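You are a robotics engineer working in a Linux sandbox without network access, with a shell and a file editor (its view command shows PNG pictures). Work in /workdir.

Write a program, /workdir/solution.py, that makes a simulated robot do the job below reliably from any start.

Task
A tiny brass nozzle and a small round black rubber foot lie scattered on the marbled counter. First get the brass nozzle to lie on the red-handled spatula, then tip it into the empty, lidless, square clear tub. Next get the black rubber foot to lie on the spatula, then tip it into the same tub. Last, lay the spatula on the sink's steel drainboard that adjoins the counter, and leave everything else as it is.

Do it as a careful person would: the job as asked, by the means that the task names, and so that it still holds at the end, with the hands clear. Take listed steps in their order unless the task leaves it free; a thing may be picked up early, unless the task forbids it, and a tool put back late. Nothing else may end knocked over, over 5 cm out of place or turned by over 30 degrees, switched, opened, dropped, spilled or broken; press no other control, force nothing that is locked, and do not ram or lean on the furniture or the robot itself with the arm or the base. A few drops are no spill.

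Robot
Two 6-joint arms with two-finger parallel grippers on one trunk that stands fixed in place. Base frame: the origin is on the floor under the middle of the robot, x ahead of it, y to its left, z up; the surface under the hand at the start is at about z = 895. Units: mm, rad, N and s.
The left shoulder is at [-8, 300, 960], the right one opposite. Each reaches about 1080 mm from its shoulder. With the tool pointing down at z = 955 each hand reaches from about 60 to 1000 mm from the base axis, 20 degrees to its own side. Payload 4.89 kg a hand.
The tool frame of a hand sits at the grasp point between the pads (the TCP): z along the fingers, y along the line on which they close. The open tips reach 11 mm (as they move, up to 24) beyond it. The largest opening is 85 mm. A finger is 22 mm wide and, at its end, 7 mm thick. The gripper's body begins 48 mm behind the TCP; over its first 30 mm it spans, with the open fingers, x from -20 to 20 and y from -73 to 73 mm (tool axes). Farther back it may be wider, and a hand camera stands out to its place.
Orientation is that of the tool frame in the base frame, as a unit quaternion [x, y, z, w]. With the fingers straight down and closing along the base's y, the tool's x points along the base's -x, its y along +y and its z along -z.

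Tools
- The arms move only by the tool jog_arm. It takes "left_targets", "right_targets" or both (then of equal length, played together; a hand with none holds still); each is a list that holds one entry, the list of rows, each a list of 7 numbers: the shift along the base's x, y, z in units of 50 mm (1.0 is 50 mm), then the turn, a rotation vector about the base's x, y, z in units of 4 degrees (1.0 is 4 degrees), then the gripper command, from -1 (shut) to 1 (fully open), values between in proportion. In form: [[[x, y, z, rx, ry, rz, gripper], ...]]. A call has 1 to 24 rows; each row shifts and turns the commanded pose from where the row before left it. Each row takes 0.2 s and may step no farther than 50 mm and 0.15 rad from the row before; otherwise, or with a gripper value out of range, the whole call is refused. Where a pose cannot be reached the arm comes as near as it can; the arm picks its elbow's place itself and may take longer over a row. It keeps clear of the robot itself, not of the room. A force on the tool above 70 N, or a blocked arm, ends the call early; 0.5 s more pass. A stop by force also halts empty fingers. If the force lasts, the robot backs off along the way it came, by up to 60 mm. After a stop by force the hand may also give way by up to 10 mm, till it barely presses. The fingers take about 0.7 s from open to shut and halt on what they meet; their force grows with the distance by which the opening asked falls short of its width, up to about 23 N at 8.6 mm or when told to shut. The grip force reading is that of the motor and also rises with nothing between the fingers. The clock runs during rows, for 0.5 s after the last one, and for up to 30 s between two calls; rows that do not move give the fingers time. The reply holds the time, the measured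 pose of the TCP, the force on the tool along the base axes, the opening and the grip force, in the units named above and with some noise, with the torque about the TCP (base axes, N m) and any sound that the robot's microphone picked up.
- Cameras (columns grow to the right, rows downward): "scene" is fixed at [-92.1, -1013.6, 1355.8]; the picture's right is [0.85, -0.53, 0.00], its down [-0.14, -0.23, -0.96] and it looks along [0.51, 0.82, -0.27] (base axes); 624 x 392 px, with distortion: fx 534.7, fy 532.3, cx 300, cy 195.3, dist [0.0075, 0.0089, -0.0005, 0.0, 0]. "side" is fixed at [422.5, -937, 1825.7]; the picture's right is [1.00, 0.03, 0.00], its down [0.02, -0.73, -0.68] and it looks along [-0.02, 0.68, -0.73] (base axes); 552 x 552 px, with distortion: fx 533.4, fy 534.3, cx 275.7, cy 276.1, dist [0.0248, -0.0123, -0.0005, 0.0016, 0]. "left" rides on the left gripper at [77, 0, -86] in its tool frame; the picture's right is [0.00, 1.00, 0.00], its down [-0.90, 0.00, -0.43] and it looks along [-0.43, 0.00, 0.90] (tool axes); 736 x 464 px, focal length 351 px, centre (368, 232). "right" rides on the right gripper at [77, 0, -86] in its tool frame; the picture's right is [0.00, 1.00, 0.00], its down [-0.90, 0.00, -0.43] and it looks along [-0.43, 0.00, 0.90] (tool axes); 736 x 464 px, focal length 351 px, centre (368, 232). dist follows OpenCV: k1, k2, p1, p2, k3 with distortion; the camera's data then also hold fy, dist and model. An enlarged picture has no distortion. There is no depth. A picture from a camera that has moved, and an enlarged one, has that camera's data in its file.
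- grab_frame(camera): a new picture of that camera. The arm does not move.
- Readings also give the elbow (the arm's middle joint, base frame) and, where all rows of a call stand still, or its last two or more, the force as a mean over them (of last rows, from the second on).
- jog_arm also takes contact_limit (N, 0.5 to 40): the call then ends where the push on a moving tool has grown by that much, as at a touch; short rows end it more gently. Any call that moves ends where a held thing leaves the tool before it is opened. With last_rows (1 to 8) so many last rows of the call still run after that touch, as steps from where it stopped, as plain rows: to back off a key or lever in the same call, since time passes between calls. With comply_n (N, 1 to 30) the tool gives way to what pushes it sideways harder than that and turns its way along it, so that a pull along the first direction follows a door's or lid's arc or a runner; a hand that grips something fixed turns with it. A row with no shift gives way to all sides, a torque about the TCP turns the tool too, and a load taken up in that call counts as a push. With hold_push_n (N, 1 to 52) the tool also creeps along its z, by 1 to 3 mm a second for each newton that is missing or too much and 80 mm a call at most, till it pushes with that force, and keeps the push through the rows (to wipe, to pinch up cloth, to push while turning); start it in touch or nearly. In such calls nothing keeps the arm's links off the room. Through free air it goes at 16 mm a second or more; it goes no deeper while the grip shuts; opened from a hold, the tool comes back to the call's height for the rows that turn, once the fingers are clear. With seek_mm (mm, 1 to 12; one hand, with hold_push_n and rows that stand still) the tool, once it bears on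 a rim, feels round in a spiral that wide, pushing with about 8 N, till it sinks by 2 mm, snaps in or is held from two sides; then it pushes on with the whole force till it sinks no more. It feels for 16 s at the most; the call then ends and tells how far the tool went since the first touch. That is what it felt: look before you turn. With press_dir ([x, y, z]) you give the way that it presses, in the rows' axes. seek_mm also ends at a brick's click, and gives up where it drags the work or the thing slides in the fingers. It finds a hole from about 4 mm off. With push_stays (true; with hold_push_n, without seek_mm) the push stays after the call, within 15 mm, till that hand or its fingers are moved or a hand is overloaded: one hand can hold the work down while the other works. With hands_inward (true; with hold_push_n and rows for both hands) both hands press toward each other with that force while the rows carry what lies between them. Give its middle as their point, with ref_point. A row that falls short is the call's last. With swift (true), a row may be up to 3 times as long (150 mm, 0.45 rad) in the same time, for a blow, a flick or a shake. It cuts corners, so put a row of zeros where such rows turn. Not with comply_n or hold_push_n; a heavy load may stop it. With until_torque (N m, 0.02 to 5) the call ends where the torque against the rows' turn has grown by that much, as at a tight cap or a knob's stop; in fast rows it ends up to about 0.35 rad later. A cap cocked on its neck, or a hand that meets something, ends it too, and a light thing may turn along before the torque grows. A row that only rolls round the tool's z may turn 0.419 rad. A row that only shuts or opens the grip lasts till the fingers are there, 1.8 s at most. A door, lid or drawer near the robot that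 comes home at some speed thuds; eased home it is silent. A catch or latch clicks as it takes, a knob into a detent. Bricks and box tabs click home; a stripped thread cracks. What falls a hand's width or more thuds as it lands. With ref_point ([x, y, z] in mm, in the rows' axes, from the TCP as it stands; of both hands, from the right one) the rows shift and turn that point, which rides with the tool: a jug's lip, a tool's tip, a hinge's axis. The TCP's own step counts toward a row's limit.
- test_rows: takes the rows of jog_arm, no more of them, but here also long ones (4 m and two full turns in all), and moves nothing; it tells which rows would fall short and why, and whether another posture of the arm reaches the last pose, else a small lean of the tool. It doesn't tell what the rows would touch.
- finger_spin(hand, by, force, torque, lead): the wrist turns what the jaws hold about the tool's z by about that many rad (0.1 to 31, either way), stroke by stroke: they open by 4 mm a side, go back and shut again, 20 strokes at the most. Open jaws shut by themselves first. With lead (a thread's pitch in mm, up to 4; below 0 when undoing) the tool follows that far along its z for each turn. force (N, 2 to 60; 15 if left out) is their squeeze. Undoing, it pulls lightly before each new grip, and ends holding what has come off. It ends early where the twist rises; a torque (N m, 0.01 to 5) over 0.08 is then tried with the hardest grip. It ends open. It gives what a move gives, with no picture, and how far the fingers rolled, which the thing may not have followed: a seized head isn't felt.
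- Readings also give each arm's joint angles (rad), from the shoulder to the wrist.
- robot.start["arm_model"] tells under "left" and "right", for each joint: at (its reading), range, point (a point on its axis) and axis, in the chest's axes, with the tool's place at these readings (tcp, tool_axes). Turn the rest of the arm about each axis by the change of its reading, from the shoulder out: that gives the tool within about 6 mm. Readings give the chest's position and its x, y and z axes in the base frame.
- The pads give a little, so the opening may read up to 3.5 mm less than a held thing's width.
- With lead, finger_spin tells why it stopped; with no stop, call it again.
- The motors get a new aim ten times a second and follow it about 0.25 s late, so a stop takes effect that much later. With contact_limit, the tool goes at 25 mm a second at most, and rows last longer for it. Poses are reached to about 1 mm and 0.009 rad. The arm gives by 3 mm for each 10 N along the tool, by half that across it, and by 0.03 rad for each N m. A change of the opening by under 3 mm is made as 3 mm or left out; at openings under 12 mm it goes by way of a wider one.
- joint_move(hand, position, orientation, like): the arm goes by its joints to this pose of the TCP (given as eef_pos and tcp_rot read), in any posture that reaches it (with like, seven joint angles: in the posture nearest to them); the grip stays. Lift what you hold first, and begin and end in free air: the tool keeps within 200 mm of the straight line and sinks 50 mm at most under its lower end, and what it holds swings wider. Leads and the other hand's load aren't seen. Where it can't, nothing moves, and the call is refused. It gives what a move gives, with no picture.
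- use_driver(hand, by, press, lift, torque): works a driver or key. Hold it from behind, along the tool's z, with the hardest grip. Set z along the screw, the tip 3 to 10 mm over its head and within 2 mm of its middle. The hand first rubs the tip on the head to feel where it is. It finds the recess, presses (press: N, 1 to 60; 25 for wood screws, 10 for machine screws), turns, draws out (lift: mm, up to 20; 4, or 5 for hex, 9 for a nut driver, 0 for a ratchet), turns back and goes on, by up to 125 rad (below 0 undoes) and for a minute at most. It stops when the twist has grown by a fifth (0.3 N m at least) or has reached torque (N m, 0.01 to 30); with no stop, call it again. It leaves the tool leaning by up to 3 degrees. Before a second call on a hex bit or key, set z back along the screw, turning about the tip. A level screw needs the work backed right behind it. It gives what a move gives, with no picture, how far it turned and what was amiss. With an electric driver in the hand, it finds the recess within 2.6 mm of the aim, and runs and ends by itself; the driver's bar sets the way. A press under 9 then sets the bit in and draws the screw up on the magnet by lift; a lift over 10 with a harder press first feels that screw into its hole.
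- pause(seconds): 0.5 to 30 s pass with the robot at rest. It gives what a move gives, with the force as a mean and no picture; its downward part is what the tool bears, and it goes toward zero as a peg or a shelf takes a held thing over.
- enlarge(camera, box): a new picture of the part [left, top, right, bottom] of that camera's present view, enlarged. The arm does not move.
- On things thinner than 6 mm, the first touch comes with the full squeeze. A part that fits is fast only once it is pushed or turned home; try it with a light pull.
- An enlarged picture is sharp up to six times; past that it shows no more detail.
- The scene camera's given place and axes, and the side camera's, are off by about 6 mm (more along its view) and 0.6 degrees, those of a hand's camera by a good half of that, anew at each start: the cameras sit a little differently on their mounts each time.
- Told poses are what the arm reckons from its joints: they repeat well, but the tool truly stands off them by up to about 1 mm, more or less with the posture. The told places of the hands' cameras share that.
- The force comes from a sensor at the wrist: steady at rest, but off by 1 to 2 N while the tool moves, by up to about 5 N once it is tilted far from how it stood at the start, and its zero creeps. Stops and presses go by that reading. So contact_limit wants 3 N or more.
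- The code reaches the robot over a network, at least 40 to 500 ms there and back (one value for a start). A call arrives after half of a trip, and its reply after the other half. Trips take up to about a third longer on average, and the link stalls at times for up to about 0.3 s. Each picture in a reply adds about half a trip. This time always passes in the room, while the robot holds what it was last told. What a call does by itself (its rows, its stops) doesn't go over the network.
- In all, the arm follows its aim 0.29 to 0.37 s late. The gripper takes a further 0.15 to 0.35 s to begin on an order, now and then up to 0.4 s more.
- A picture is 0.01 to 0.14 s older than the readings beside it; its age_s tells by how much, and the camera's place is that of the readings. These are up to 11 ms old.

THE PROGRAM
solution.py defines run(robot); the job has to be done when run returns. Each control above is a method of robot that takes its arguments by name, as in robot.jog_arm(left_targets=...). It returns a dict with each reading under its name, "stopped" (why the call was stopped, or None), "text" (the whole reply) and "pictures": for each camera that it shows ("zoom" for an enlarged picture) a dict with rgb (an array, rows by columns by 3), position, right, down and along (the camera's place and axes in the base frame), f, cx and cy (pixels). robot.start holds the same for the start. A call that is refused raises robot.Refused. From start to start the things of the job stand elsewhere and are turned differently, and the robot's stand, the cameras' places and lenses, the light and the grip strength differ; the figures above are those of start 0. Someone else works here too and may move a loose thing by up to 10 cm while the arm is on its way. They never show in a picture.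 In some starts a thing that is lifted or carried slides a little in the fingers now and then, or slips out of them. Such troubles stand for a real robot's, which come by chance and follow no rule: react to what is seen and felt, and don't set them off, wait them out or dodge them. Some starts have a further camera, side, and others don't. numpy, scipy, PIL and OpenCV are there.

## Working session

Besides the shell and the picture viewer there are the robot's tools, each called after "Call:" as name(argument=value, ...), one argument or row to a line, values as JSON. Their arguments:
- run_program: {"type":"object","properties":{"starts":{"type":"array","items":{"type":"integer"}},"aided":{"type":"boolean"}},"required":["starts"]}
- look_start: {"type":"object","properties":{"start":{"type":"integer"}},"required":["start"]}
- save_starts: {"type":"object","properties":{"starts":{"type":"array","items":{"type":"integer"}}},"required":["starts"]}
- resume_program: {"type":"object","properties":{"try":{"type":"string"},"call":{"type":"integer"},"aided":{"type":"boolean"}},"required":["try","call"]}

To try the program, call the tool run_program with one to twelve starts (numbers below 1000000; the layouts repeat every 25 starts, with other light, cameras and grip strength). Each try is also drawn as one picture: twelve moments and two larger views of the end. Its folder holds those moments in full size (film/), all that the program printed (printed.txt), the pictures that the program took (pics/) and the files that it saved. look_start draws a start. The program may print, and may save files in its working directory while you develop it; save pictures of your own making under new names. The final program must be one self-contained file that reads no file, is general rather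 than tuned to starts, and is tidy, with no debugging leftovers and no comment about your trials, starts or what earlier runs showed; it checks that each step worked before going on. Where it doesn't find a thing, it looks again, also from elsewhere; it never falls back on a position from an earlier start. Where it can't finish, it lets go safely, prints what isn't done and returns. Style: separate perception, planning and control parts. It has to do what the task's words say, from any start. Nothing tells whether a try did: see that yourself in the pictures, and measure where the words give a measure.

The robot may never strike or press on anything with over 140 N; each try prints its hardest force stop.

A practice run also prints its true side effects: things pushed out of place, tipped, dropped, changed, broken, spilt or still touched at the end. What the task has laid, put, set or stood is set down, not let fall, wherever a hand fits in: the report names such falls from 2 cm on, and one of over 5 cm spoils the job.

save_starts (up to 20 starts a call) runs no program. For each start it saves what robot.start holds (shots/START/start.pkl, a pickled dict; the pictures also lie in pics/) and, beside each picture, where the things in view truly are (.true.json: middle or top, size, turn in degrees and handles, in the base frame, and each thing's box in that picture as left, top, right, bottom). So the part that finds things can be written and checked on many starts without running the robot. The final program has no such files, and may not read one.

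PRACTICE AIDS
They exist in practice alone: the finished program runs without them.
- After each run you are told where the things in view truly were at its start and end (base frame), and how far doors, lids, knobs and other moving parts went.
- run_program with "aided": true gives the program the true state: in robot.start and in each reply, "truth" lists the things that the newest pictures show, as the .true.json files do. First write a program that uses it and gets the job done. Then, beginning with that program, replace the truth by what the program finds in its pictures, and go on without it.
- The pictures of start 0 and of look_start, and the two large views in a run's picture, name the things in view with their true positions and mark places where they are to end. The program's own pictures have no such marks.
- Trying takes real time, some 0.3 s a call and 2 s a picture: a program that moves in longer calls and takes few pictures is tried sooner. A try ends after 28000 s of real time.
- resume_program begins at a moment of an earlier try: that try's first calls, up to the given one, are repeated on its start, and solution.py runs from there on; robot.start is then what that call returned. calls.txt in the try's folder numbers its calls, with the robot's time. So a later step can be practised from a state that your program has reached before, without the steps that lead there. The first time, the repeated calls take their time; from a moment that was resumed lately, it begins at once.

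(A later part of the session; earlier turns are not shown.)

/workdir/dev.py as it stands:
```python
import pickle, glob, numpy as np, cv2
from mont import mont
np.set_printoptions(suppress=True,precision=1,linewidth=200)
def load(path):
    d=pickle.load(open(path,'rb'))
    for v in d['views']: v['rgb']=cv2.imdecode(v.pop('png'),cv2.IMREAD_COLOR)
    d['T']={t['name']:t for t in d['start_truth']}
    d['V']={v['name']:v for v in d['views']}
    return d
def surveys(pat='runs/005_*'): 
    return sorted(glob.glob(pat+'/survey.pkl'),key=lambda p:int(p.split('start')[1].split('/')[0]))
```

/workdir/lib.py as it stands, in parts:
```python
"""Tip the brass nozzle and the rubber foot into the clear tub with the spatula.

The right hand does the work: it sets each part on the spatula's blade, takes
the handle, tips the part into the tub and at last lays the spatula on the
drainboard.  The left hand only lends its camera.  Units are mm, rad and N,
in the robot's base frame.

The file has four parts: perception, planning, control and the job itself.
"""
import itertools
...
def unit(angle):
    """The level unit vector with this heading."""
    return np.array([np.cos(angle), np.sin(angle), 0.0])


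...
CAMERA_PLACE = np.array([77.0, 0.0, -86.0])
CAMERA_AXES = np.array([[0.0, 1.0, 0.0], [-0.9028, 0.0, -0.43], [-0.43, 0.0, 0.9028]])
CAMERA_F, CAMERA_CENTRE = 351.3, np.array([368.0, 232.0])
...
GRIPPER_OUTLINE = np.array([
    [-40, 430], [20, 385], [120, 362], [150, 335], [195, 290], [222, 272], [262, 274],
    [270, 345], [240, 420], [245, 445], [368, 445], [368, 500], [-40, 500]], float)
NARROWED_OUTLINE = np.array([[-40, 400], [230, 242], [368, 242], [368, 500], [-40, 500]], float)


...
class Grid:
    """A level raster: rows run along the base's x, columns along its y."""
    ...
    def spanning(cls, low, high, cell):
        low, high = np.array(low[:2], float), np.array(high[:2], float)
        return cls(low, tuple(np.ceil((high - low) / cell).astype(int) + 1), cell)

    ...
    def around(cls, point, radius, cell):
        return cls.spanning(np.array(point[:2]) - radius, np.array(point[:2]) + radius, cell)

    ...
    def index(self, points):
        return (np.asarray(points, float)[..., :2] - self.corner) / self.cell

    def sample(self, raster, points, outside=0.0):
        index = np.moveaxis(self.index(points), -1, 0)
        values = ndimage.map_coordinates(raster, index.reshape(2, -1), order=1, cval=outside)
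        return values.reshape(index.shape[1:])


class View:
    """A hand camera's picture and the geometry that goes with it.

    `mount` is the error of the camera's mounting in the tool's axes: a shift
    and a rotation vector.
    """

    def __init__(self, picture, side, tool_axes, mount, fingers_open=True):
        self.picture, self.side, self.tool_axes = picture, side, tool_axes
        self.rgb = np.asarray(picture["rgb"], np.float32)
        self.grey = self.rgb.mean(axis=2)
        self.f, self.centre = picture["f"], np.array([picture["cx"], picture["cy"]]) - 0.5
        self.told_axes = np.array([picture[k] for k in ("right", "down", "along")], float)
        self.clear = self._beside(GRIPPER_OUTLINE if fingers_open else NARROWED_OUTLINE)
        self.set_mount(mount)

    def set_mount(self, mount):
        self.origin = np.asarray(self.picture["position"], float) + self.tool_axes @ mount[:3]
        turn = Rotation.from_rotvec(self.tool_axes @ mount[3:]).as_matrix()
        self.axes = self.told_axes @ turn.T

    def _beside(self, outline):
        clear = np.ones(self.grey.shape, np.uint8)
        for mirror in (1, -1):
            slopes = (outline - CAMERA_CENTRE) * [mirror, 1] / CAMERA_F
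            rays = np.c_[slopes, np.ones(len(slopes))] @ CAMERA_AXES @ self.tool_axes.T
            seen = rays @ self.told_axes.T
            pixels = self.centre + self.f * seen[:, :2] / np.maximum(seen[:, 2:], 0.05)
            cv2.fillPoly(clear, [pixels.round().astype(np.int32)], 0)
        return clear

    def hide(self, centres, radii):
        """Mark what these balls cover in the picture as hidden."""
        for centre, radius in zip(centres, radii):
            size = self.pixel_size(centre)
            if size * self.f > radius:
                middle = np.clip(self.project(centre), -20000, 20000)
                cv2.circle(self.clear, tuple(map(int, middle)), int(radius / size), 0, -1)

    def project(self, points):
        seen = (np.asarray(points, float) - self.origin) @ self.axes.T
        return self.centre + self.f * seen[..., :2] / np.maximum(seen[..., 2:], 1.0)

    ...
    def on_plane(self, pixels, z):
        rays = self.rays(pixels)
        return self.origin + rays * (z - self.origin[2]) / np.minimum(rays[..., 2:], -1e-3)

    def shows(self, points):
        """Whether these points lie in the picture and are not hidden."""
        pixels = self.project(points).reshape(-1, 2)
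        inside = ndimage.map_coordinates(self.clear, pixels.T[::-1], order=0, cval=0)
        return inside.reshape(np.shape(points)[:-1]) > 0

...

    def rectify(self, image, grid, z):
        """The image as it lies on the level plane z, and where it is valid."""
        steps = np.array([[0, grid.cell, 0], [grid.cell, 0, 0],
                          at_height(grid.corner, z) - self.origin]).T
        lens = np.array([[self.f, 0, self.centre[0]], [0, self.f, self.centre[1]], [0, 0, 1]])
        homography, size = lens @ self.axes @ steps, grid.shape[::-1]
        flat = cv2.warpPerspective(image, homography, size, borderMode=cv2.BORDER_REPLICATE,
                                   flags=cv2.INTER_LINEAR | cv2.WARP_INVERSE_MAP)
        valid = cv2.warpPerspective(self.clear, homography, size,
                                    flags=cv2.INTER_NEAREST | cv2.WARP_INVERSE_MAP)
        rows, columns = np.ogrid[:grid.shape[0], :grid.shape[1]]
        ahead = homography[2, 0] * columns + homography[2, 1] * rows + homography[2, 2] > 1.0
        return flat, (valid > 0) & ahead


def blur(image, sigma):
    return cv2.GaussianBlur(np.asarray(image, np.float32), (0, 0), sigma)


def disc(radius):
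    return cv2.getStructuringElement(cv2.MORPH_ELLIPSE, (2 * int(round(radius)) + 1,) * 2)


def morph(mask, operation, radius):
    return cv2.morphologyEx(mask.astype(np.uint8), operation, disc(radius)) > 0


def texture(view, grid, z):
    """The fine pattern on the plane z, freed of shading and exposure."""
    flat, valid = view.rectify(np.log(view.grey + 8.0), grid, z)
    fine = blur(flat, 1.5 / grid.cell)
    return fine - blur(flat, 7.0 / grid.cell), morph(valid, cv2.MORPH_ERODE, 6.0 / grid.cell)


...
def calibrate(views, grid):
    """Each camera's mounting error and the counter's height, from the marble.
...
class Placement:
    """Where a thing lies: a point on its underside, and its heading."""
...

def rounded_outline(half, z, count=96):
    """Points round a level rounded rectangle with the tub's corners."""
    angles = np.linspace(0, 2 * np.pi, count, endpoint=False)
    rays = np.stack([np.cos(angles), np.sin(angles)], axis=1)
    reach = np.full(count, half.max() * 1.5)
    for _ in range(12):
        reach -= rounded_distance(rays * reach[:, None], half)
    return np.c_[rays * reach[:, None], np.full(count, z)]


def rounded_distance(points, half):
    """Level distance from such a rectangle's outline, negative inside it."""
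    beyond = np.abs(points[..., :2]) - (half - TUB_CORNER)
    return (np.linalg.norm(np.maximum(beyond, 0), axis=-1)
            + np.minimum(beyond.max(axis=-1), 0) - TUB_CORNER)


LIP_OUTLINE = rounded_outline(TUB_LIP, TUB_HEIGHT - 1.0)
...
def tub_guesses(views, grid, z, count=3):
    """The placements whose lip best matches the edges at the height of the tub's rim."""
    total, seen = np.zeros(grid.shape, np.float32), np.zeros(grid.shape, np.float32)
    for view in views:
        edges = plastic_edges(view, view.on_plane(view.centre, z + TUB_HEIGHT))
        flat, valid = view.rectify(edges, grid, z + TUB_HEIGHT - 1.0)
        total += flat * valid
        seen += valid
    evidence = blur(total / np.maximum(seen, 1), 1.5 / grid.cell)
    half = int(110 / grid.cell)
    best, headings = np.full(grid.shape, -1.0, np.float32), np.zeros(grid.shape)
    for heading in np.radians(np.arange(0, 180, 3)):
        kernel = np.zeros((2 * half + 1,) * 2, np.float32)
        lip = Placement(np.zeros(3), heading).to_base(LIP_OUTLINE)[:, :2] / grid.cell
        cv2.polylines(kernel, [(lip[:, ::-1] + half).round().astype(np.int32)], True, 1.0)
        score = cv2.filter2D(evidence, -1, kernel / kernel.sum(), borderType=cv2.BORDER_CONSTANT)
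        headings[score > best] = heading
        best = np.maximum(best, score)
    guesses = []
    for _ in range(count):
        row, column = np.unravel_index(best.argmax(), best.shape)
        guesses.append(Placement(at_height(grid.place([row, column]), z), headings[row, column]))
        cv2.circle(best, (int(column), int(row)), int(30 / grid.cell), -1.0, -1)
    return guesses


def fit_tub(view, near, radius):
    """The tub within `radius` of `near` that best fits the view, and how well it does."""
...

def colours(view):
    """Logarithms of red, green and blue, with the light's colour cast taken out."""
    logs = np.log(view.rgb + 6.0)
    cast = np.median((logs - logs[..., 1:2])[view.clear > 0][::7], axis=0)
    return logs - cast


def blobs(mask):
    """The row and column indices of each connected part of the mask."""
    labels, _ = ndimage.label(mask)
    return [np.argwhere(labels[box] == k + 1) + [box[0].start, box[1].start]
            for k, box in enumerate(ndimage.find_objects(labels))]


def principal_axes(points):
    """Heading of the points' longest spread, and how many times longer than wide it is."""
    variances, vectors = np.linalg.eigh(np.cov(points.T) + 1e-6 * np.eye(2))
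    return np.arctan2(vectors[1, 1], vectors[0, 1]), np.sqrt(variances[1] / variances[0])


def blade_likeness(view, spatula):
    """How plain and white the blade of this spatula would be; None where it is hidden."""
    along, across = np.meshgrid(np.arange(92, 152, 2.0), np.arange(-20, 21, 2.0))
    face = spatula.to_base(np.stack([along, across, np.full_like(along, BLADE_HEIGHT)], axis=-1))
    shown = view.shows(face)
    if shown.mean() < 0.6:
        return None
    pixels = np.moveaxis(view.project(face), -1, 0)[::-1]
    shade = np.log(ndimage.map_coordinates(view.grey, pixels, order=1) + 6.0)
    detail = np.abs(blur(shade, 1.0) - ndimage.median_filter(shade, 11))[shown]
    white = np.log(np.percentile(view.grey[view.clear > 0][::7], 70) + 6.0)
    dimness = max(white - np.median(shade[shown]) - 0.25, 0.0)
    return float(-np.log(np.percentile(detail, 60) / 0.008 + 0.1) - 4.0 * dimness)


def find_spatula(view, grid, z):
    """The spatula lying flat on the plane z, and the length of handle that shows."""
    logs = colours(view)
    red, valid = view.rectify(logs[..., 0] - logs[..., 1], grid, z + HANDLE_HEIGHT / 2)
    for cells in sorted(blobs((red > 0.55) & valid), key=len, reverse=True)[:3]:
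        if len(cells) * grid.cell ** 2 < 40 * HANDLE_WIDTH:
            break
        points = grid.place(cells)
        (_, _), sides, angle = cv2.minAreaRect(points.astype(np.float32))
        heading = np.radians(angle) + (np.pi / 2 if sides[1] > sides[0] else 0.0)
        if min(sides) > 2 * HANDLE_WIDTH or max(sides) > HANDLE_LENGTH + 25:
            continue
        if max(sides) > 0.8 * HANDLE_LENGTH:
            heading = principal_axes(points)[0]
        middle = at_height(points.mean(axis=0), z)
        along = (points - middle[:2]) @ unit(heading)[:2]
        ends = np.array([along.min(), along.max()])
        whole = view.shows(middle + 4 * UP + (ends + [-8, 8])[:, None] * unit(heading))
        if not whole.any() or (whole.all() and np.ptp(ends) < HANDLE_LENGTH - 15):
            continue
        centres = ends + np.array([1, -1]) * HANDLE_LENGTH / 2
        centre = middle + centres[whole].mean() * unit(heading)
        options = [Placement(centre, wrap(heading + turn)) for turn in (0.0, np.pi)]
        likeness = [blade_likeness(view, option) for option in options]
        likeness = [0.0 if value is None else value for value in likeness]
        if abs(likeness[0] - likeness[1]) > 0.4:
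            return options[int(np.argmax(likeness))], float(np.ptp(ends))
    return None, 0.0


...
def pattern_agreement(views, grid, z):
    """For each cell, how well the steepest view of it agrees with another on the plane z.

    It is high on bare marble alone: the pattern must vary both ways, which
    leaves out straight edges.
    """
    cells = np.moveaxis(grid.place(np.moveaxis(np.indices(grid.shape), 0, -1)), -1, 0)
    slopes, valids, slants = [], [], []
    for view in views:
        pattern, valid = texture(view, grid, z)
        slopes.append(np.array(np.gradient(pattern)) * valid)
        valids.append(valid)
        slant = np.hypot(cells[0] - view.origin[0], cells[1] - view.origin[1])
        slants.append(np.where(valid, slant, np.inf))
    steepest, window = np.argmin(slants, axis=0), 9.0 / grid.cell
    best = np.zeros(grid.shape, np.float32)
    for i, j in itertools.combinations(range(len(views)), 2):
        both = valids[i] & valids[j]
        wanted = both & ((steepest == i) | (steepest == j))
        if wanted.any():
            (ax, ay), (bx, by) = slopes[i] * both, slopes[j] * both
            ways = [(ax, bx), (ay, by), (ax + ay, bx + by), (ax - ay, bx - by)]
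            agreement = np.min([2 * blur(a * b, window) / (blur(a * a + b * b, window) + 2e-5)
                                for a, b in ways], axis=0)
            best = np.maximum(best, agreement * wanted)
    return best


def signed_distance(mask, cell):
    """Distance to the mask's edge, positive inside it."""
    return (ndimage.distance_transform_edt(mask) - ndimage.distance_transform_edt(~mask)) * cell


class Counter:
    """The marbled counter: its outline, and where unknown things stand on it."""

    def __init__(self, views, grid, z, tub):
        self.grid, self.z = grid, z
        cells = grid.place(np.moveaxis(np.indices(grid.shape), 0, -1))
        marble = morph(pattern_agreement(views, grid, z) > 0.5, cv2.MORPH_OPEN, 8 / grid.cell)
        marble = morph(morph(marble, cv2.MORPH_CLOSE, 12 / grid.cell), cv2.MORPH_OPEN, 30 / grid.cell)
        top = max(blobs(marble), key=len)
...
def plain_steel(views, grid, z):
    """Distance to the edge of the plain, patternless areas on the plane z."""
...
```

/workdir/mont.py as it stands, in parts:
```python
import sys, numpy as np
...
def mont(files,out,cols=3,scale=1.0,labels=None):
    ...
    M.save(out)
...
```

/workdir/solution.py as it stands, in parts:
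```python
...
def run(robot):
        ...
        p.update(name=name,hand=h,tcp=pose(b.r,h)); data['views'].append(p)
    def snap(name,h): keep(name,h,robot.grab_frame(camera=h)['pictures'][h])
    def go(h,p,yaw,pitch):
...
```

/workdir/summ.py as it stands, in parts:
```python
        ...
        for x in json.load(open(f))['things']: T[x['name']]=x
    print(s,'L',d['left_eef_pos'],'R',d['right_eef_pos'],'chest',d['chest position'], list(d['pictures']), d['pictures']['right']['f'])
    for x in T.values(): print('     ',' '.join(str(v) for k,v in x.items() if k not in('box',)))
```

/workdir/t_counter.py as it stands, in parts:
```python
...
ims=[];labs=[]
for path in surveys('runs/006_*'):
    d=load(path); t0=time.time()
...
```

View /workdir/tmp/a.png

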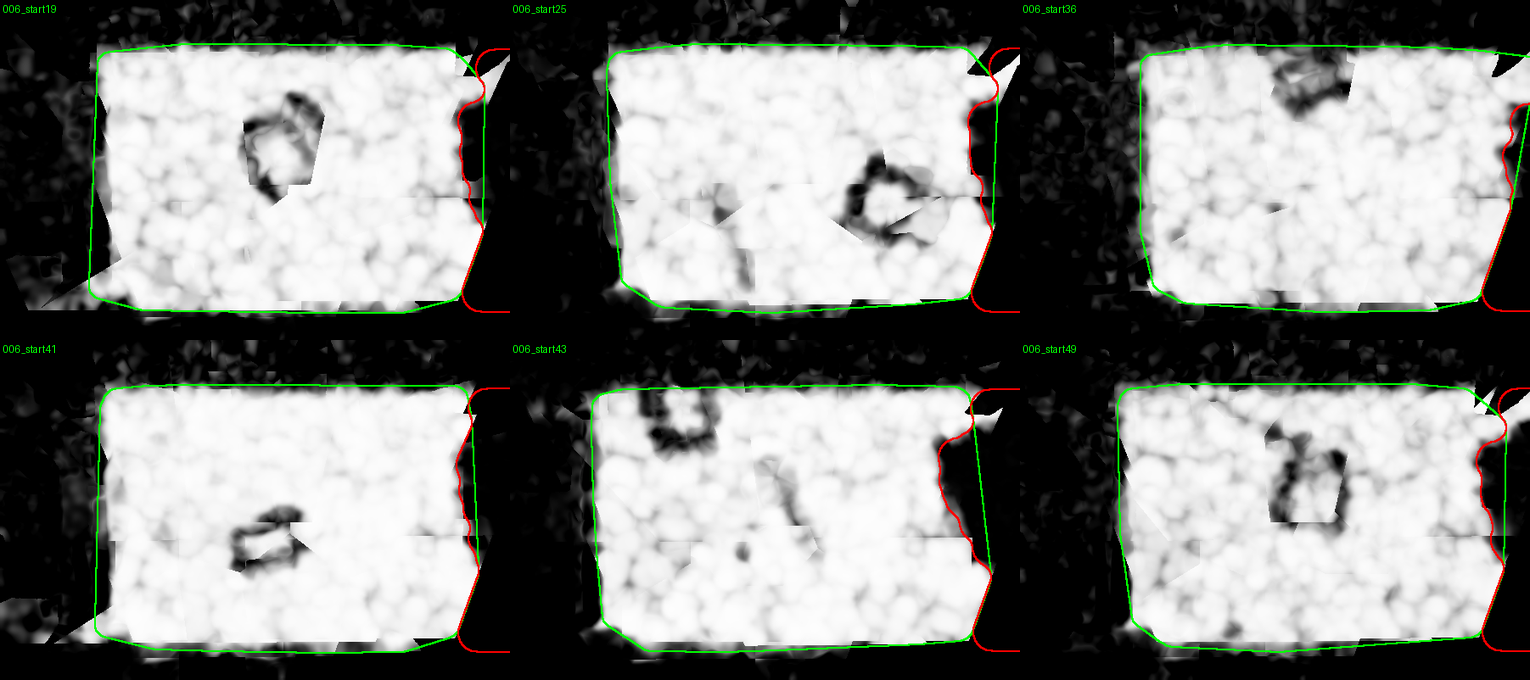

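```bash
cd /workdir; cat > t_steel.py <<'E'
from dev import *
from lib import *
ims=[];labs=[]
for path in surveys('runs/006_*')[:3]:
    d=load(path)
    g=Grid.spanning([150,-50],[900,800],2.0)
    views=[View(d['V'][n],d['V'][n]['hand'],d['V'][n]['tcp'][1],np.zeros(6)) for n in('L1','R3','Ls')]
    for v in views[:2]:
        f,ok=v.rectify(v.rgb,g,872); im=(f*ok[...,None]).astype(np.uint8)
        for y in range(0,800,100): im[:, int(g.index([0,y])[1])]=(0,255,0)
        for x in range(200,900,100): im[int(g.index([x,0])[0])]=(0,255,0)
        ims.append(im[::-1,::-1].copy()); labs.append(path.split('/')[1])
    s=plain_steel(views,g,872); ims.append(np.dstack([np.clip(s*2+40*(s>0),0,255)]*3).astype(np.uint8)[::-1,::-1].copy()); labs.append('')
mont(ims,'tmp/a.png',3,1.0,labs)
E
python3 t_steel.py
```

```text
(no output)
```

View /workdir/tmp/a.png

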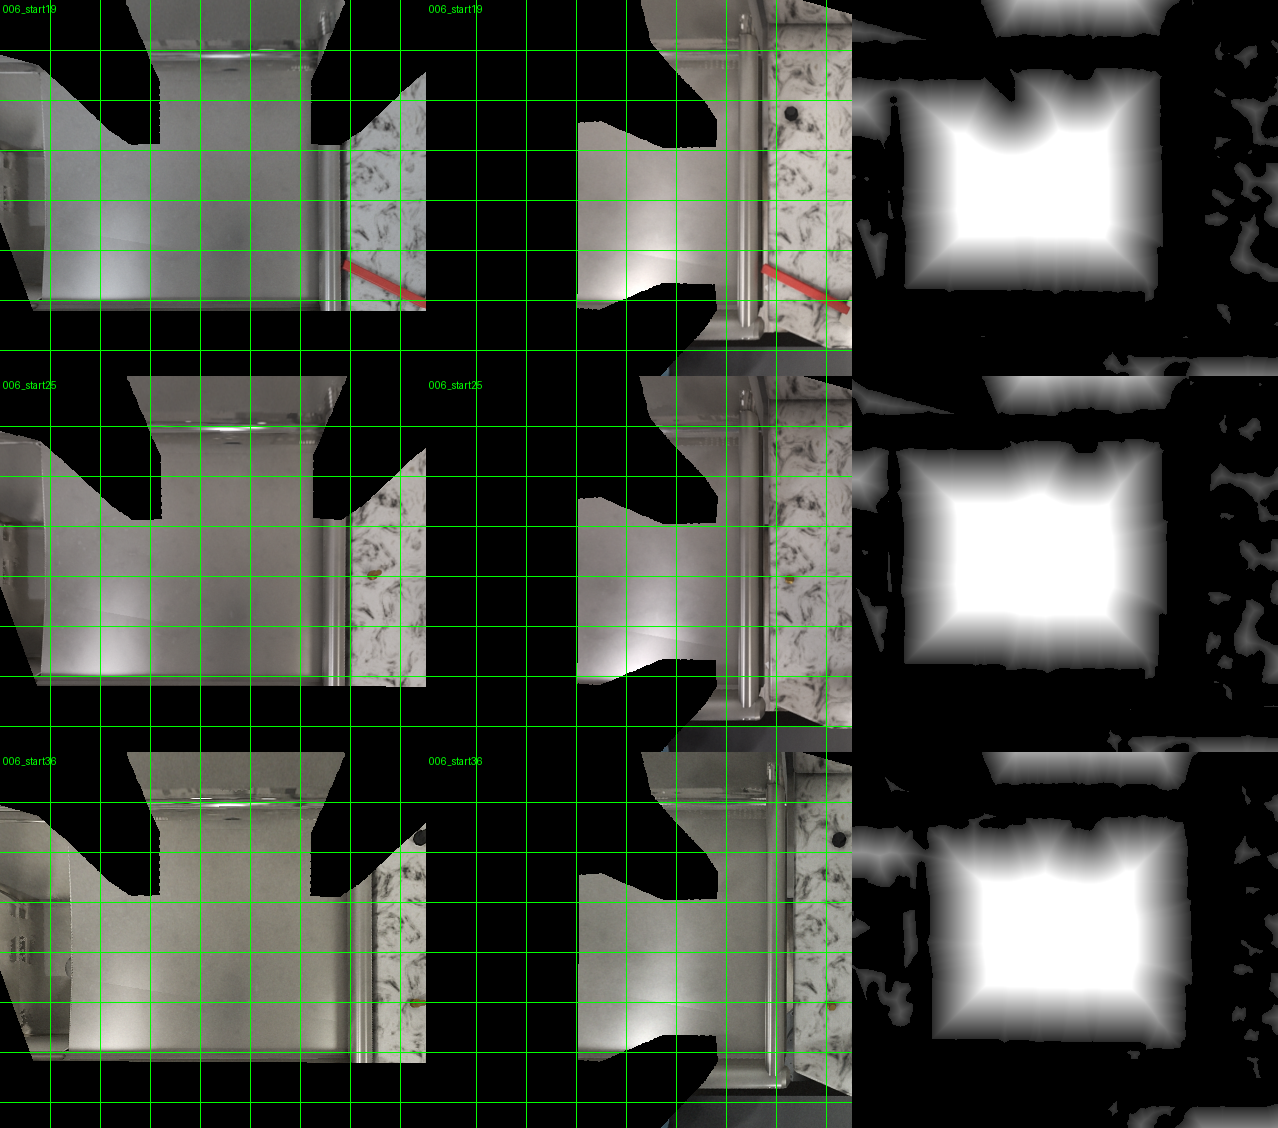

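```bash
cd /workdir; python3 -c "import numpy,scipy,cv2,sys;print(numpy.__version__,scipy.__version__,cv2.__version__,sys.version)"; nproc
cat > src/p0_head.py <<'E'
"""Tip the brass nozzle and the rubber foot into the clear tub with the spatula.

The right hand does the work: it sets each part on the spatula's blade, takes
the handle, tips the part into the tub and at last lays the spatula on the
drainboard.  The left hand only lends its camera.  Units are mm, rad and N,
in the robot's base frame.

After some shared geometry come perception, planning, control and the job.
"""
import itertools
from dataclasses import dataclass, replace

import cv2
import numpy as np
from scipy import ndimage, optimize
from scipy.spatial.transform import Rotation

UP = np.array([0.0, 0.0, 1.0])
NOMINAL_COUNTER_Z = 895.0
DRAINBOARD_DEPTH = 23.0

# The spatula, measured along its axis from the middle of the red handle.
HANDLE_LENGTH, HANDLE_WIDTH, HANDLE_HEIGHT = 174.0, 17.0, 9.0
BLADE_ROOT, BLADE_TIP, BLADE_WIDTH, BLADE_HEIGHT = 79.0, 163.0, 52.0, 8.0
LOAD_POINT = np.array([124.0, 0.0, BLADE_HEIGHT])

# The tub: half sizes of its rim's outer lip, of its opening and of its floor.
TUB_HEIGHT, TUB_CORNER = 125.0, 21.0
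TUB_LIP = np.array([80.5, 70.5])
TUB_OPENING = np.array([73.5, 63.5])
TUB_FLOOR = np.array([63.0, 53.0])

FULLY_OPEN = 85.0


class Setback(Exception):
    """A step did not work out; the job looks again and goes on from what it sees."""


def unit(angle):
    """The level unit vector with this heading."""
    return np.stack([np.cos(angle), np.sin(angle), np.zeros_like(angle, float)], axis=-1)


def wrap(angle):
    return (angle + np.pi) % (2 * np.pi) - np.pi


def at_height(point, z):
    return np.array([point[0], point[1], z], float)


def level_distance(a, b):
    return np.linalg.norm((np.asarray(a) - b)[..., :2], axis=-1)


def turned(vectors):
    """The rotation matrices of these rotation vectors."""
    vectors = np.array(vectors, float)
    return Rotation.from_rotvec(vectors.reshape(-1, 3)).as_matrix().reshape(vectors.shape + (3,))


def combinations(*choices):
    """All combinations of the choices, as one array for each of them."""
    return np.array(list(itertools.product(*choices)), float).T


class Pose:
    """A frame, or a stack of frames: the origin and, as columns, the axes."""

    def __init__(self, place, axes):
        shape = np.broadcast_shapes(np.shape(place)[:-1], np.shape(axes)[:-2])
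        self.place = np.array(np.broadcast_to(place, shape + (3,)), float)
        self.axes = np.array(np.broadcast_to(axes, shape + (3, 3)), float)

    @classmethod
    def level(cls, place, heading):
        """The pose of a thing that lies flat, with its origin on its underside."""
        return cls(place, turned(np.multiply.outer(heading, UP)))

    @property
    def heading(self):
        return np.arctan2(self.axes[..., 1, 0], self.axes[..., 0, 0])

    def __getitem__(self, index):
        return Pose(self.place[index], self.axes[index])

    def __matmul__(self, other):
        return Pose(self.place + (self.axes @ other.place[..., None])[..., 0],
                    self.axes @ other.axes)

    def inverse(self):
        axes = np.swapaxes(self.axes, -1, -2)
        return Pose(-(axes @ self.place[..., None])[..., 0], axes)

    def shifted(self, shift):
        return Pose(self.place + shift, self.axes)

    def raised(self, height):
        return self.shifted(np.multiply.outer(height, UP))

    def backed(self, distance):
        """A hand's pose drawn back along its fingers."""
        return self.shifted(-distance * self.axes[..., 2])

    def to_base(self, points):
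        place = self.place[..., None, :] if self.place.ndim > 1 else self.place
        return place + np.asarray(points, float) @ np.swapaxes(self.axes, -1, -2)

    def to_own(self, points):
        return (np.asarray(points, float) - self.place) @ self.axes


def spatula_balls():
    """Balls (x, y, z, radius) along the handle and round the blade."""
    handle = [(x, 0, HANDLE_HEIGHT / 2, 9) for x in np.linspace(-80, BLADE_ROOT, 12)]
    edge = BLADE_WIDTH / 2 - 4
    sides = [(x, y, BLADE_HEIGHT / 2, 5) for x in np.linspace(BLADE_ROOT + 4, BLADE_TIP - 4, 8)
             for y in (-edge, edge)]
    tip = [(BLADE_TIP - 4, y, BLADE_HEIGHT / 2, 5) for y in (-edge / 2, 0, edge / 2)]
    return np.array(handle + sides + tip, float)


@dataclass(frozen=True, eq=False)
class Thing:
    """One of the things that are handled.

    `balls` cover it, in its own frame.  The fingers come down with `opening`.
    `pinches` are tried in turn: the fingertips' height over its underside,
    and the least and the greatest width that tell of a sound grip there.
    """
    name: str
    balls: np.ndarray
    opening: float
    pinches: tuple


NOZZLE = Thing("brass nozzle", np.array([[0.0, 0, 11, 12]]), 38.0, ((9.5, 7, 14), (1.0, 7, 26)))
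FOOT = Thing("rubber foot", np.array([[0.0, 0, 7, 14]]), 46.0, ((7.0, 11, 31), (1.0, 7, 31)))
SPATULA = Thing("spatula", spatula_balls(), 34.0, ((0.7, 13, 22),))


E
python3 - <<'E'
import re
s=open('/workdir/src/p1_view.py').read()
s=s.replace("NARROWED_OUTLINE = np.array([[-40, 400], [230, 242], [368, 242], [368, 500], [-40, 500]], float)\n","")
s=s.replace("def __init__(self, picture, side, tool_axes, mount, fingers_open=True):","def __init__(self, picture, side, tool_axes, mount):")
s=s.replace("self.clear = self._beside(GRIPPER_OUTLINE if fingers_open else NARROWED_OUTLINE)","self.clear = self._beside_gripper()")
s=s.replace("def _beside(self, outline):","def _beside_gripper(self):").replace("slopes = (outline - CAMERA_CENTRE)","slopes = (GRIPPER_OUTLINE - CAMERA_CENTRE)")
s=s.replace("""        turn = Rotation.from_rotvec(self.tool_axes @ mount[3:]).as_matrix()
        self.axes = self.told_axes @ turn.T
""","""        self.axes = self.told_axes @ turned(self.tool_axes @ mount[3:]).T
""")
s=s.replace('"""A hand camera\'s picture and the geometry that goes with it.','"""A picture from the camera of a fully open hand, and its geometry.')
open('/workdir/src/p1_view.py','w').write(s)

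s=open('/workdir/src/p2_find.py').read()
s=s[s.index('def rounded_outline'):]
s=s.replace('Placement(','Pose.level(')
a=s.index('def find_spatula'); 
s=s[:a]+'''def find_spatula(view, grid, z, expected=None):
    """The spatula lying flat on the plane z, and the length of handle that shows."""
    logs = colours(view)
    red, valid = view.rectify(logs[..., 0] - logs[..., 1], grid, z + HANDLE_HEIGHT / 2)
    for cells in sorted(blobs((red > 0.55) & valid), key=len, reverse=True)[:3]:
        if len(cells) * grid.cell ** 2 < 40 * HANDLE_WIDTH:
            break
        points = grid.place(cells)
        (_, _), sides, angle = cv2.minAreaRect(points.astype(np.float32))
        heading = np.radians(angle) + (np.pi / 2 if sides[1] > sides[0] else 0.0)
        if min(sides) > 2 * HANDLE_WIDTH or max(sides) > HANDLE_LENGTH + 25:
            continue
        if max(sides) > 0.8 * HANDLE_LENGTH:
            heading = principal_axes(points)[0]
        middle = at_height(points.mean(axis=0), z)
        along = (points - middle[:2]) @ unit(heading)[:2]
        ends = np.array([along.min(), along.max()])
        whole = view.shows(middle + 4 * UP + (ends + [-8, 8])[:, None] * unit(heading))
        if not whole.any() or (whole.all() and np.ptp(ends) < HANDLE_LENGTH - 15):
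            continue
        centres = ends + np.array([1, -1]) * HANDLE_LENGTH / 2
        centre = middle + centres[whole].mean() * unit(heading)
        options = [Pose.level(centre, heading + turn) for turn in (0.0, np.pi)]
        likeness = [blade_likeness(view, option) + 9.0 * is_near(option, expected, 15.0, 0.15)
                    for option in options]
        if abs(likeness[0] - likeness[1]) > 0.4:
            return options[int(np.argmax(likeness))], float(np.ptp(ends))
    return None, 0.0


def is_near(pose, other, distance, angle):
    return bool(other is not None and level_distance(pose.place, other.place) < distance
                and abs(wrap(pose.heading - other.heading)) < angle)


def roundish_blobs(strength, mask, grid, z, areas):
    """Place and strength of the mask's compact blobs with an area in this range."""
    return [(at_height(grid.place(cells.mean(axis=0)), z), np.median(strength[tuple(cells.T)]))
            for cells in blobs(mask)
            if areas[0] < len(cells) * grid.cell ** 2 < areas[1] and principal_axes(cells)[1] < 2.4]


def find_nozzle(view, grid, z):
    """Small brass-coloured blobs on the plane z, and how yellow they are."""
    logs, valid = view.rectify(colours(view), grid, z + 8.0)
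    yellow, red = logs[..., 1] - logs[..., 2], logs[..., 0] - logs[..., 1]
    mask = (yellow > 0.25) & (red > 0.04) & (red < 0.5) & valid
    return roundish_blobs(yellow, morph(mask, cv2.MORPH_CLOSE, 2 / grid.cell), grid, z, (110, 700))


def find_foot(view, grid, z):
    """Round black blobs on the plane z, and how black they are."""
    shade, valid = view.rectify(np.log(view.rgb.max(axis=2) + 6.0), grid, z + 5.0)
    white = blur(cv2.dilate(blur(shade, 3 / grid.cell), disc(24 / grid.cell)), 8 / grid.cell)
    darkness = white - shade
    mask = morph((darkness > 0.8) & valid, cv2.MORPH_OPEN, 7 / grid.cell)
    return roundish_blobs(darkness, mask, grid, z, (330, 1100))


PART_FINDERS = {NOZZLE: find_nozzle, FOOT: find_foot}


'''
s=s.replace('''would be; None where it is hidden."""''','''would be; 0 where it is hidden."""''').replace("""    if shown.mean() < 0.6:
        return None""","""    if shown.mean() < 0.6:
        return 0.0""")
s=s.replace('''def colours(view):''','''def find_tub(views, grid, z):
    """The tub, fitted in the view that looks down on it most steeply; None if there is none."""
    fits = [(None, 0.45)]
    for guess in tub_guesses(views, grid, z):
        showing = [view for view in views if view.shows(guess.to_base(LIP_OUTLINE)).mean() > 0.8]
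        if showing:
            steepest = min(showing, key=lambda view: level_distance(view.origin, guess.place))
            fits.append(fit_tub(steepest, guess.place, 15.0))
    return max(fits, key=lambda fit: fit[1])[0]


def colours(view):''')
open('/workdir/src/p2_find.py','w').write(s)

s=open('/workdir/src/p3_counter.py').read()
a=s.index('class Counter:')
s=s[:a].replace("cells = np.moveaxis(grid.place(np.moveaxis(np.indices(grid.shape), 0, -1)), -1, 0)\n","cells = grid.cells(z)\n").replace("""        slant = np.hypot(cells[0] - view.origin[0], cells[1] - view.origin[1])
        slants.append(np.where(valid, slant, np.inf))""","""        slants.append(np.where(valid, level_distance(cells, view.origin), np.inf))""")+'''def largest_blob(mask, what):
    if not mask.any():
        raise Setback(f"the {what} is not in sight")
    largest = np.zeros(mask.shape, bool)
    largest[tuple(max(blobs(mask), key=len).T)] = True
    return largest


class Counter:
    """The marbled counter: its outline, and where unknown things stand on it."""

    def __init__(self, views, grid, z, tub):
        self.grid, self.z = grid, z
        marble = morph(pattern_agreement(views, grid, z) > 0.5, cv2.MORPH_OPEN, 8 / grid.cell)
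        marble = morph(marble, cv2.MORPH_CLOSE, 12 / grid.cell)
        bare = largest_blob(morph(marble, cv2.MORPH_OPEN, 30 / grid.cell), "counter")

        cells = grid.cells(z)
        x, y = cells[..., 0], cells[..., 1]
        self.front = float(x[bare].min())
        self.back = np.median(np.where(bare, x, -np.inf).max(axis=0)[bare.any(axis=0)]) - 8.0
        self.left = np.median(np.where(bare, y, -np.inf).max(axis=1)[bare.any(axis=1)])

        unexplained = ~bare & (rounded_distance(tub.to_own(cells), TUB_LIP) > 35)
        clutter = morph(unexplained & (self.inside(cells) > 0), cv2.MORPH_OPEN, 45 / grid.cell)
        clutter[:, 0] = True
        self._to_clutter = -signed_distance(clutter, grid.cell)

    def inside(self, points):
        """How far the points lie within the counter's edges."""
        x, y = points[..., 0], points[..., 1]
        return np.minimum(np.minimum(x - self.front, self.back - x), self.left - y)

    def to_clutter(self, points):
        """Level distance to what is no part of the job, or was not seen."""
        return self.grid.sample(self._to_clutter, points)


class Drainboard:
    """The plain, patternless stretch of steel to the left of the counter."""

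    def __init__(self, views, counter):
        self.z = counter.z - DRAINBOARD_DEPTH
        self.grid = grid = Grid.spanning([counter.front, counter.left],
                                         [counter.back, counter.left + 560], 2.0)
        roughness = np.full(grid.shape, np.inf, np.float32)
        for view in views:
            pattern, valid = texture(view, grid, self.z)
            rough = np.sqrt(blur(pattern ** 2 * valid, 5.0 / grid.cell))
            roughness = np.minimum(roughness, np.where(valid, rough, np.inf))
        plain = morph(roughness < 0.02, cv2.MORPH_CLOSE, 6 / grid.cell)
        plain = np.pad(morph(plain, cv2.MORPH_OPEN, 50 / grid.cell)[1:-1, 1:-1], 1)
        self._inside = signed_distance(largest_blob(plain, "drainboard"), grid.cell)

    def inside(self, points):
        """How far the points lie within its edges."""
        return self.grid.sample(self._inside, points)


class World:
    """What is known of the scene; `poses` has None for a thing that is lost or held."""

    def __init__(self, views):
        self.mounts, z = calibrate(views, SURVEY_GRID)
        overhead = [view for view in views if view.side == "right"]
        self.tub = find_tub(overhead, SURVEY_GRID, z)
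        if self.tub is None:
            raise Setback("the tub is not in sight")
        self.counter = Counter(overhead, SURVEY_GRID, z, self.tub)
        self.drainboard = Drainboard(views, self.counter)
        self.poses = dict.fromkeys((SPATULA, NOZZLE, FOOT))
        for thing in self.poses:
            self.poses[thing] = self.search(thing, overhead)

    def in_tub(self, point):
        return rounded_distance(self.tub.to_own(point), TUB_FLOOR) < 0

    def on_blade(self, point, margin=0.0):
        if self.poses[SPATULA] is None:
            return False
        along, across, _ = self.poses[SPATULA].to_own(point)
        return (BLADE_ROOT + margin < along < BLADE_TIP - margin
                and abs(across) < BLADE_WIDTH / 2 - margin)

    def ground(self, point):
        """The height of the counter or the drainboard under this point."""
        return self.drainboard.z if self.drainboard.inside(point) > -20 else self.counter.z

    def sightings(self, thing, view, grid):
        """Poses at which the view may show the thing, each with a weight."""
        levels = {self.ground(corner) for corner in grid.cells(0.0)[::40, ::40].reshape(-1, 3)}
        if thing is SPATULA:
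            found = [find_spatula(view, grid, z, self.poses[SPATULA]) for z in levels]
            return [(pose, length) for pose, length in found
                    if pose is not None and self.ground(pose.place) == pose.place[2]]
        found = [(place, strength) for z in levels
                 for place, strength in PART_FINDERS[thing](view, grid, z)
                 if self.ground(place) == z
                 and max(self.counter.inside(place), self.drainboard.inside(place)) > 5]
        return [(Pose.level(self._settled(place, view), 0.0), weight) for place, weight in found]

    def _settled(self, place, view):
        """A part's place, allowing for the blade's height if it lies on that."""
        higher = view.on_plane(view.project(place), place[2] + BLADE_HEIGHT)
        return higher if self.on_blade(higher) else place

    def sight(self, thing, view):
        """The thing's pose, if the view shows it not far from where it was; else None."""
        found = self.sightings(thing, view, Grid.around(self.poses[thing].place, 230.0, 1.25))
        return max(found, key=lambda sighting: sighting[1])[0] if found else None

    def search(self, thing, views):
        """The thing's pose on which these views agree best, or None."""
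        found = [(pose, weight, level_distance(view.origin, pose.place)) for view in views
                 for pose, weight in self.sightings(thing, view, view.footprint(self.counter.z))]

        def merit(sighting):
            pose, weight, slant = sighting
            votes = sum(vote for other, vote, _ in found if is_near(other, pose, 20.0, 0.3))
            return votes + weight - 0.001 * slant

        return max(found, key=merit)[0] if found else None

    def watch_tub(self, view):
        """Follow the tub if it has been moved; tells whether the view shows where it is."""
        if view.shows(self.tub.to_base(LIP_OUTLINE)).mean() < 0.5:
            return False
        tub, score = fit_tub(view, self.tub.place, 120.0)
        if score < 0.35:
            return False
        off = rounded_distance(self.tub.to_own(tub.to_base(LIP_OUTLINE)), TUB_LIP)
        if np.abs(off).max() > 5.0:
            self.tub = tub
        return True


'''
open('/workdir/src/p3_counter.py','w').write(s)

s=open('/workdir/src/p1_view.py').read()
s=s.replace('''    def sample(self, raster, points, outside=0.0):
        index = np.moveaxis(self.index(points), -1, 0)
        values = ndimage.map_coordinates(raster, index.reshape(2, -1), order=1, cval=outside)
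        return values.reshape(index.shape[1:])
''','''    def cells(self, z):
        places = self.place(np.moveaxis(np.indices(self.shape), 0, -1))
        return np.dstack([places, np.full(self.shape, z)])

    def sample(self, raster, points):
        index = np.moveaxis(self.index(points), -1, 0)
        values = ndimage.map_coordinates(raster, index.reshape(2, -1), order=1, mode="nearest")
        return values.reshape(index.shape[1:])


SURVEY_GRID = Grid.spanning([150, -850], [950, 350], 2.0)
''')
s=s.replace('''    def rectify(self, image, grid, z):''','''    def footprint(self, z):
        """A grid over the part of the plane z that the picture shows well."""
        return Grid.around(self.on_plane(self.centre, z), 400.0, 1.25)

    def rectify(self, image, grid, z):''')
open('/workdir/src/p1_view.py','w').write(s)
E
cat > src/p4_plan.py <<'E'
# =============================================================================
# Planning
# =============================================================================

FINGERS_DOWN = np.diag([-1.0, 1.0, -1.0])
ARM_BASE = np.array([60.0, -420.0, 960.0])
UPPER_ARM, FOREARM, WRIST_OFFSET, WRIST_LINK, HAND_LENGTH = 425.0, 392.0, 134.0, 100.0, 242.0
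SHOULDER_BULGE, LONGEST_SPAN, SHORTEST_SPAN, ROLL_LIMIT = 211.0, 808.0, 140.0, 3.03

# Fittings on the wall behind the counter: how far they may stand out from the
# backsplash, and between which heights over the counter.
FAUCET = (72.0, 295.0, 425.0)
SHELF = (350.0, 700.0, 2000.0)
SINK_SPLASHBACK = (60.0, -50.0, 425.0)
CLUTTER_HEIGHT = 200.0

MARGIN = 10.0
LOW_HOVER, HIGH_HOVER, CARRY_GAP = 32.0, 150.0, 35.0
STEEPEST_TIP, SPOUT_LOWEST = 0.95, 50.0


def fingertip_reach(opening):
    """How far the fingertips stand out beyond the TCP."""
    return np.interp(opening, [17, 30, 50, 70, 85], [24.0, 23.5, 20.9, 16.3, 10.9])


def hand_pose(state):
    """The pose for a hand's state: its place, its heading and the level way its wrist leans.

    The heading is the way from the camera to the fingers.
    """
    state = np.asarray(state, float)
    lean = np.stack([-state[..., 5], state[..., 4], np.zeros(state.shape[:-1])], axis=-1)
    return Pose(state[..., :3], turned(lean) @ turned(state[..., 3:4] * UP) @ FINGERS_DOWN)


def pitched(place, heading, pitch):
    """A hand's pose with its wrist leaning along its heading."""
    turn = turned(np.multiply.outer(pitch, [0.0, 1.0, 0.0])) @ FINGERS_DOWN
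    return Pose.level(place, heading) @ Pose(np.zeros(3), turn)


def spaced(states, step, turn):
    """States along these corners at no more than the given steps; each corner comes twice."""
    legs = []
    for first, last in zip(states, states[1:]):
        change = last - first
        turning = abs(change[3]) + np.linalg.norm(change[4:])
        count = int(np.ceil(max(np.linalg.norm(change[:3]) / step, turning / turn) - 0.01))
        if count:
            legs.append(np.linspace(first, last, count + 1))
    return np.concatenate(legs) if legs else np.array(states[-1:])


def gap(centres, radii, other_centres, other_radii):
    """The least distance between a stack of sets of balls and one other set."""
    if not len(other_radii):
        return np.full(centres.shape[:-2], np.inf)
    squares = ((centres ** 2).sum(axis=-1)[..., None] + (other_centres ** 2).sum(axis=-1)
               - 2 * centres @ other_centres.T)
    return (np.sqrt(np.maximum(squares, 0)) - radii[:, None] - other_radii).min(axis=(-2, -1))


def box_distance(level, upright):
    """Distance to a body from the level and the upright distance to its faces."""
    return (np.hypot(np.maximum(level, 0), np.maximum(upright, 0))
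            + np.minimum(np.maximum(level, upright), 0))


class Posture:
    """How an arm stands, elbow up, with its hand at these poses."""

    def __init__(self, side, poses):
        inward = 1.0 if side == "right" else -1.0
        base = ARM_BASE * [1, inward, 1]
        wrist = poses.backed(HAND_LENGTH).place - base
        radius = np.maximum(level_distance(wrist, 0.0), WRIST_OFFSET)
        self.swing = (np.arctan2(wrist[..., 1], wrist[..., 0])
                      - inward * np.arcsin(WRIST_OFFSET / radius))
        out, across = unit(self.swing), unit(self.swing + np.pi / 2)
        link = np.cross(poses.axes[..., 2], across)
        link /= np.linalg.norm(link, axis=-1, keepdims=True)
        self.roll = np.arctan2((poses.axes[..., 1] * link).sum(axis=-1),
                               -(poses.axes[..., 0] * link).sum(axis=-1))
        bend = wrist - WRIST_LINK * link
        forearm_end = bend - inward * WRIST_OFFSET * across
        span = np.linalg.norm(forearm_end, axis=-1)
        cosine = (UPPER_ARM ** 2 + span ** 2 - FOREARM ** 2) / (2 * UPPER_ARM * span)
        rise = (np.arctan2(forearm_end[..., 2], (forearm_end * out).sum(axis=-1))
                + np.arccos(np.clip(cosine, -1, 1)))[..., None]
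        elbow = UPPER_ARM * (np.cos(rise) * out + np.sin(rise) * UP)
        shoulder = inward * WRIST_OFFSET * across

        links = [bend, (bend + forearm_end) / 2, shoulder + elbow, shoulder + elbow / 2]
        links += [forearm_end + share * (elbow - forearm_end) for share in np.linspace(0, 1, 6)]
        self.centres = base + np.stack(links, axis=-2)
        self.radii = np.array([55.0, 50, 70, 65, 58, 50, 50, 50, 55, 70])
        self.shoulder_front = base[0] + SHOULDER_BULGE * np.sin(np.maximum(-inward * self.swing, 0))
        self.slack = np.minimum(np.minimum(LONGEST_SPAN - span, span - SHORTEST_SPAN),
                                200.0 * (ROLL_LIMIT - np.abs(self.roll)))


@dataclass
class Limb:
    """An arm with its hand; `hold` is the hand's pose in the frame of the `held` thing."""
    side: str
    pose: Pose = None
    opening: float = FULLY_OPEN
    held: Thing = None
    hold: Pose = None

    def state(self, pose):
        """The hand's state at this pose, with the heading that the wrist can roll to."""
        wrist = -pose.axes[:, 2]
        lean = wrist[:2] / np.sinc(np.arccos(np.clip(wrist[2], -1, 1)) / np.pi)
        upright = turned([lean[1], -lean[0], 0]) @ pose.axes
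        posture = Posture(self.side, pose)
        natural = posture.swing - posture.roll
        heading = natural + wrap(np.arctan2(-upright[1, 0], -upright[0, 0]) - natural)
        return np.r_[pose.place, heading, lean]

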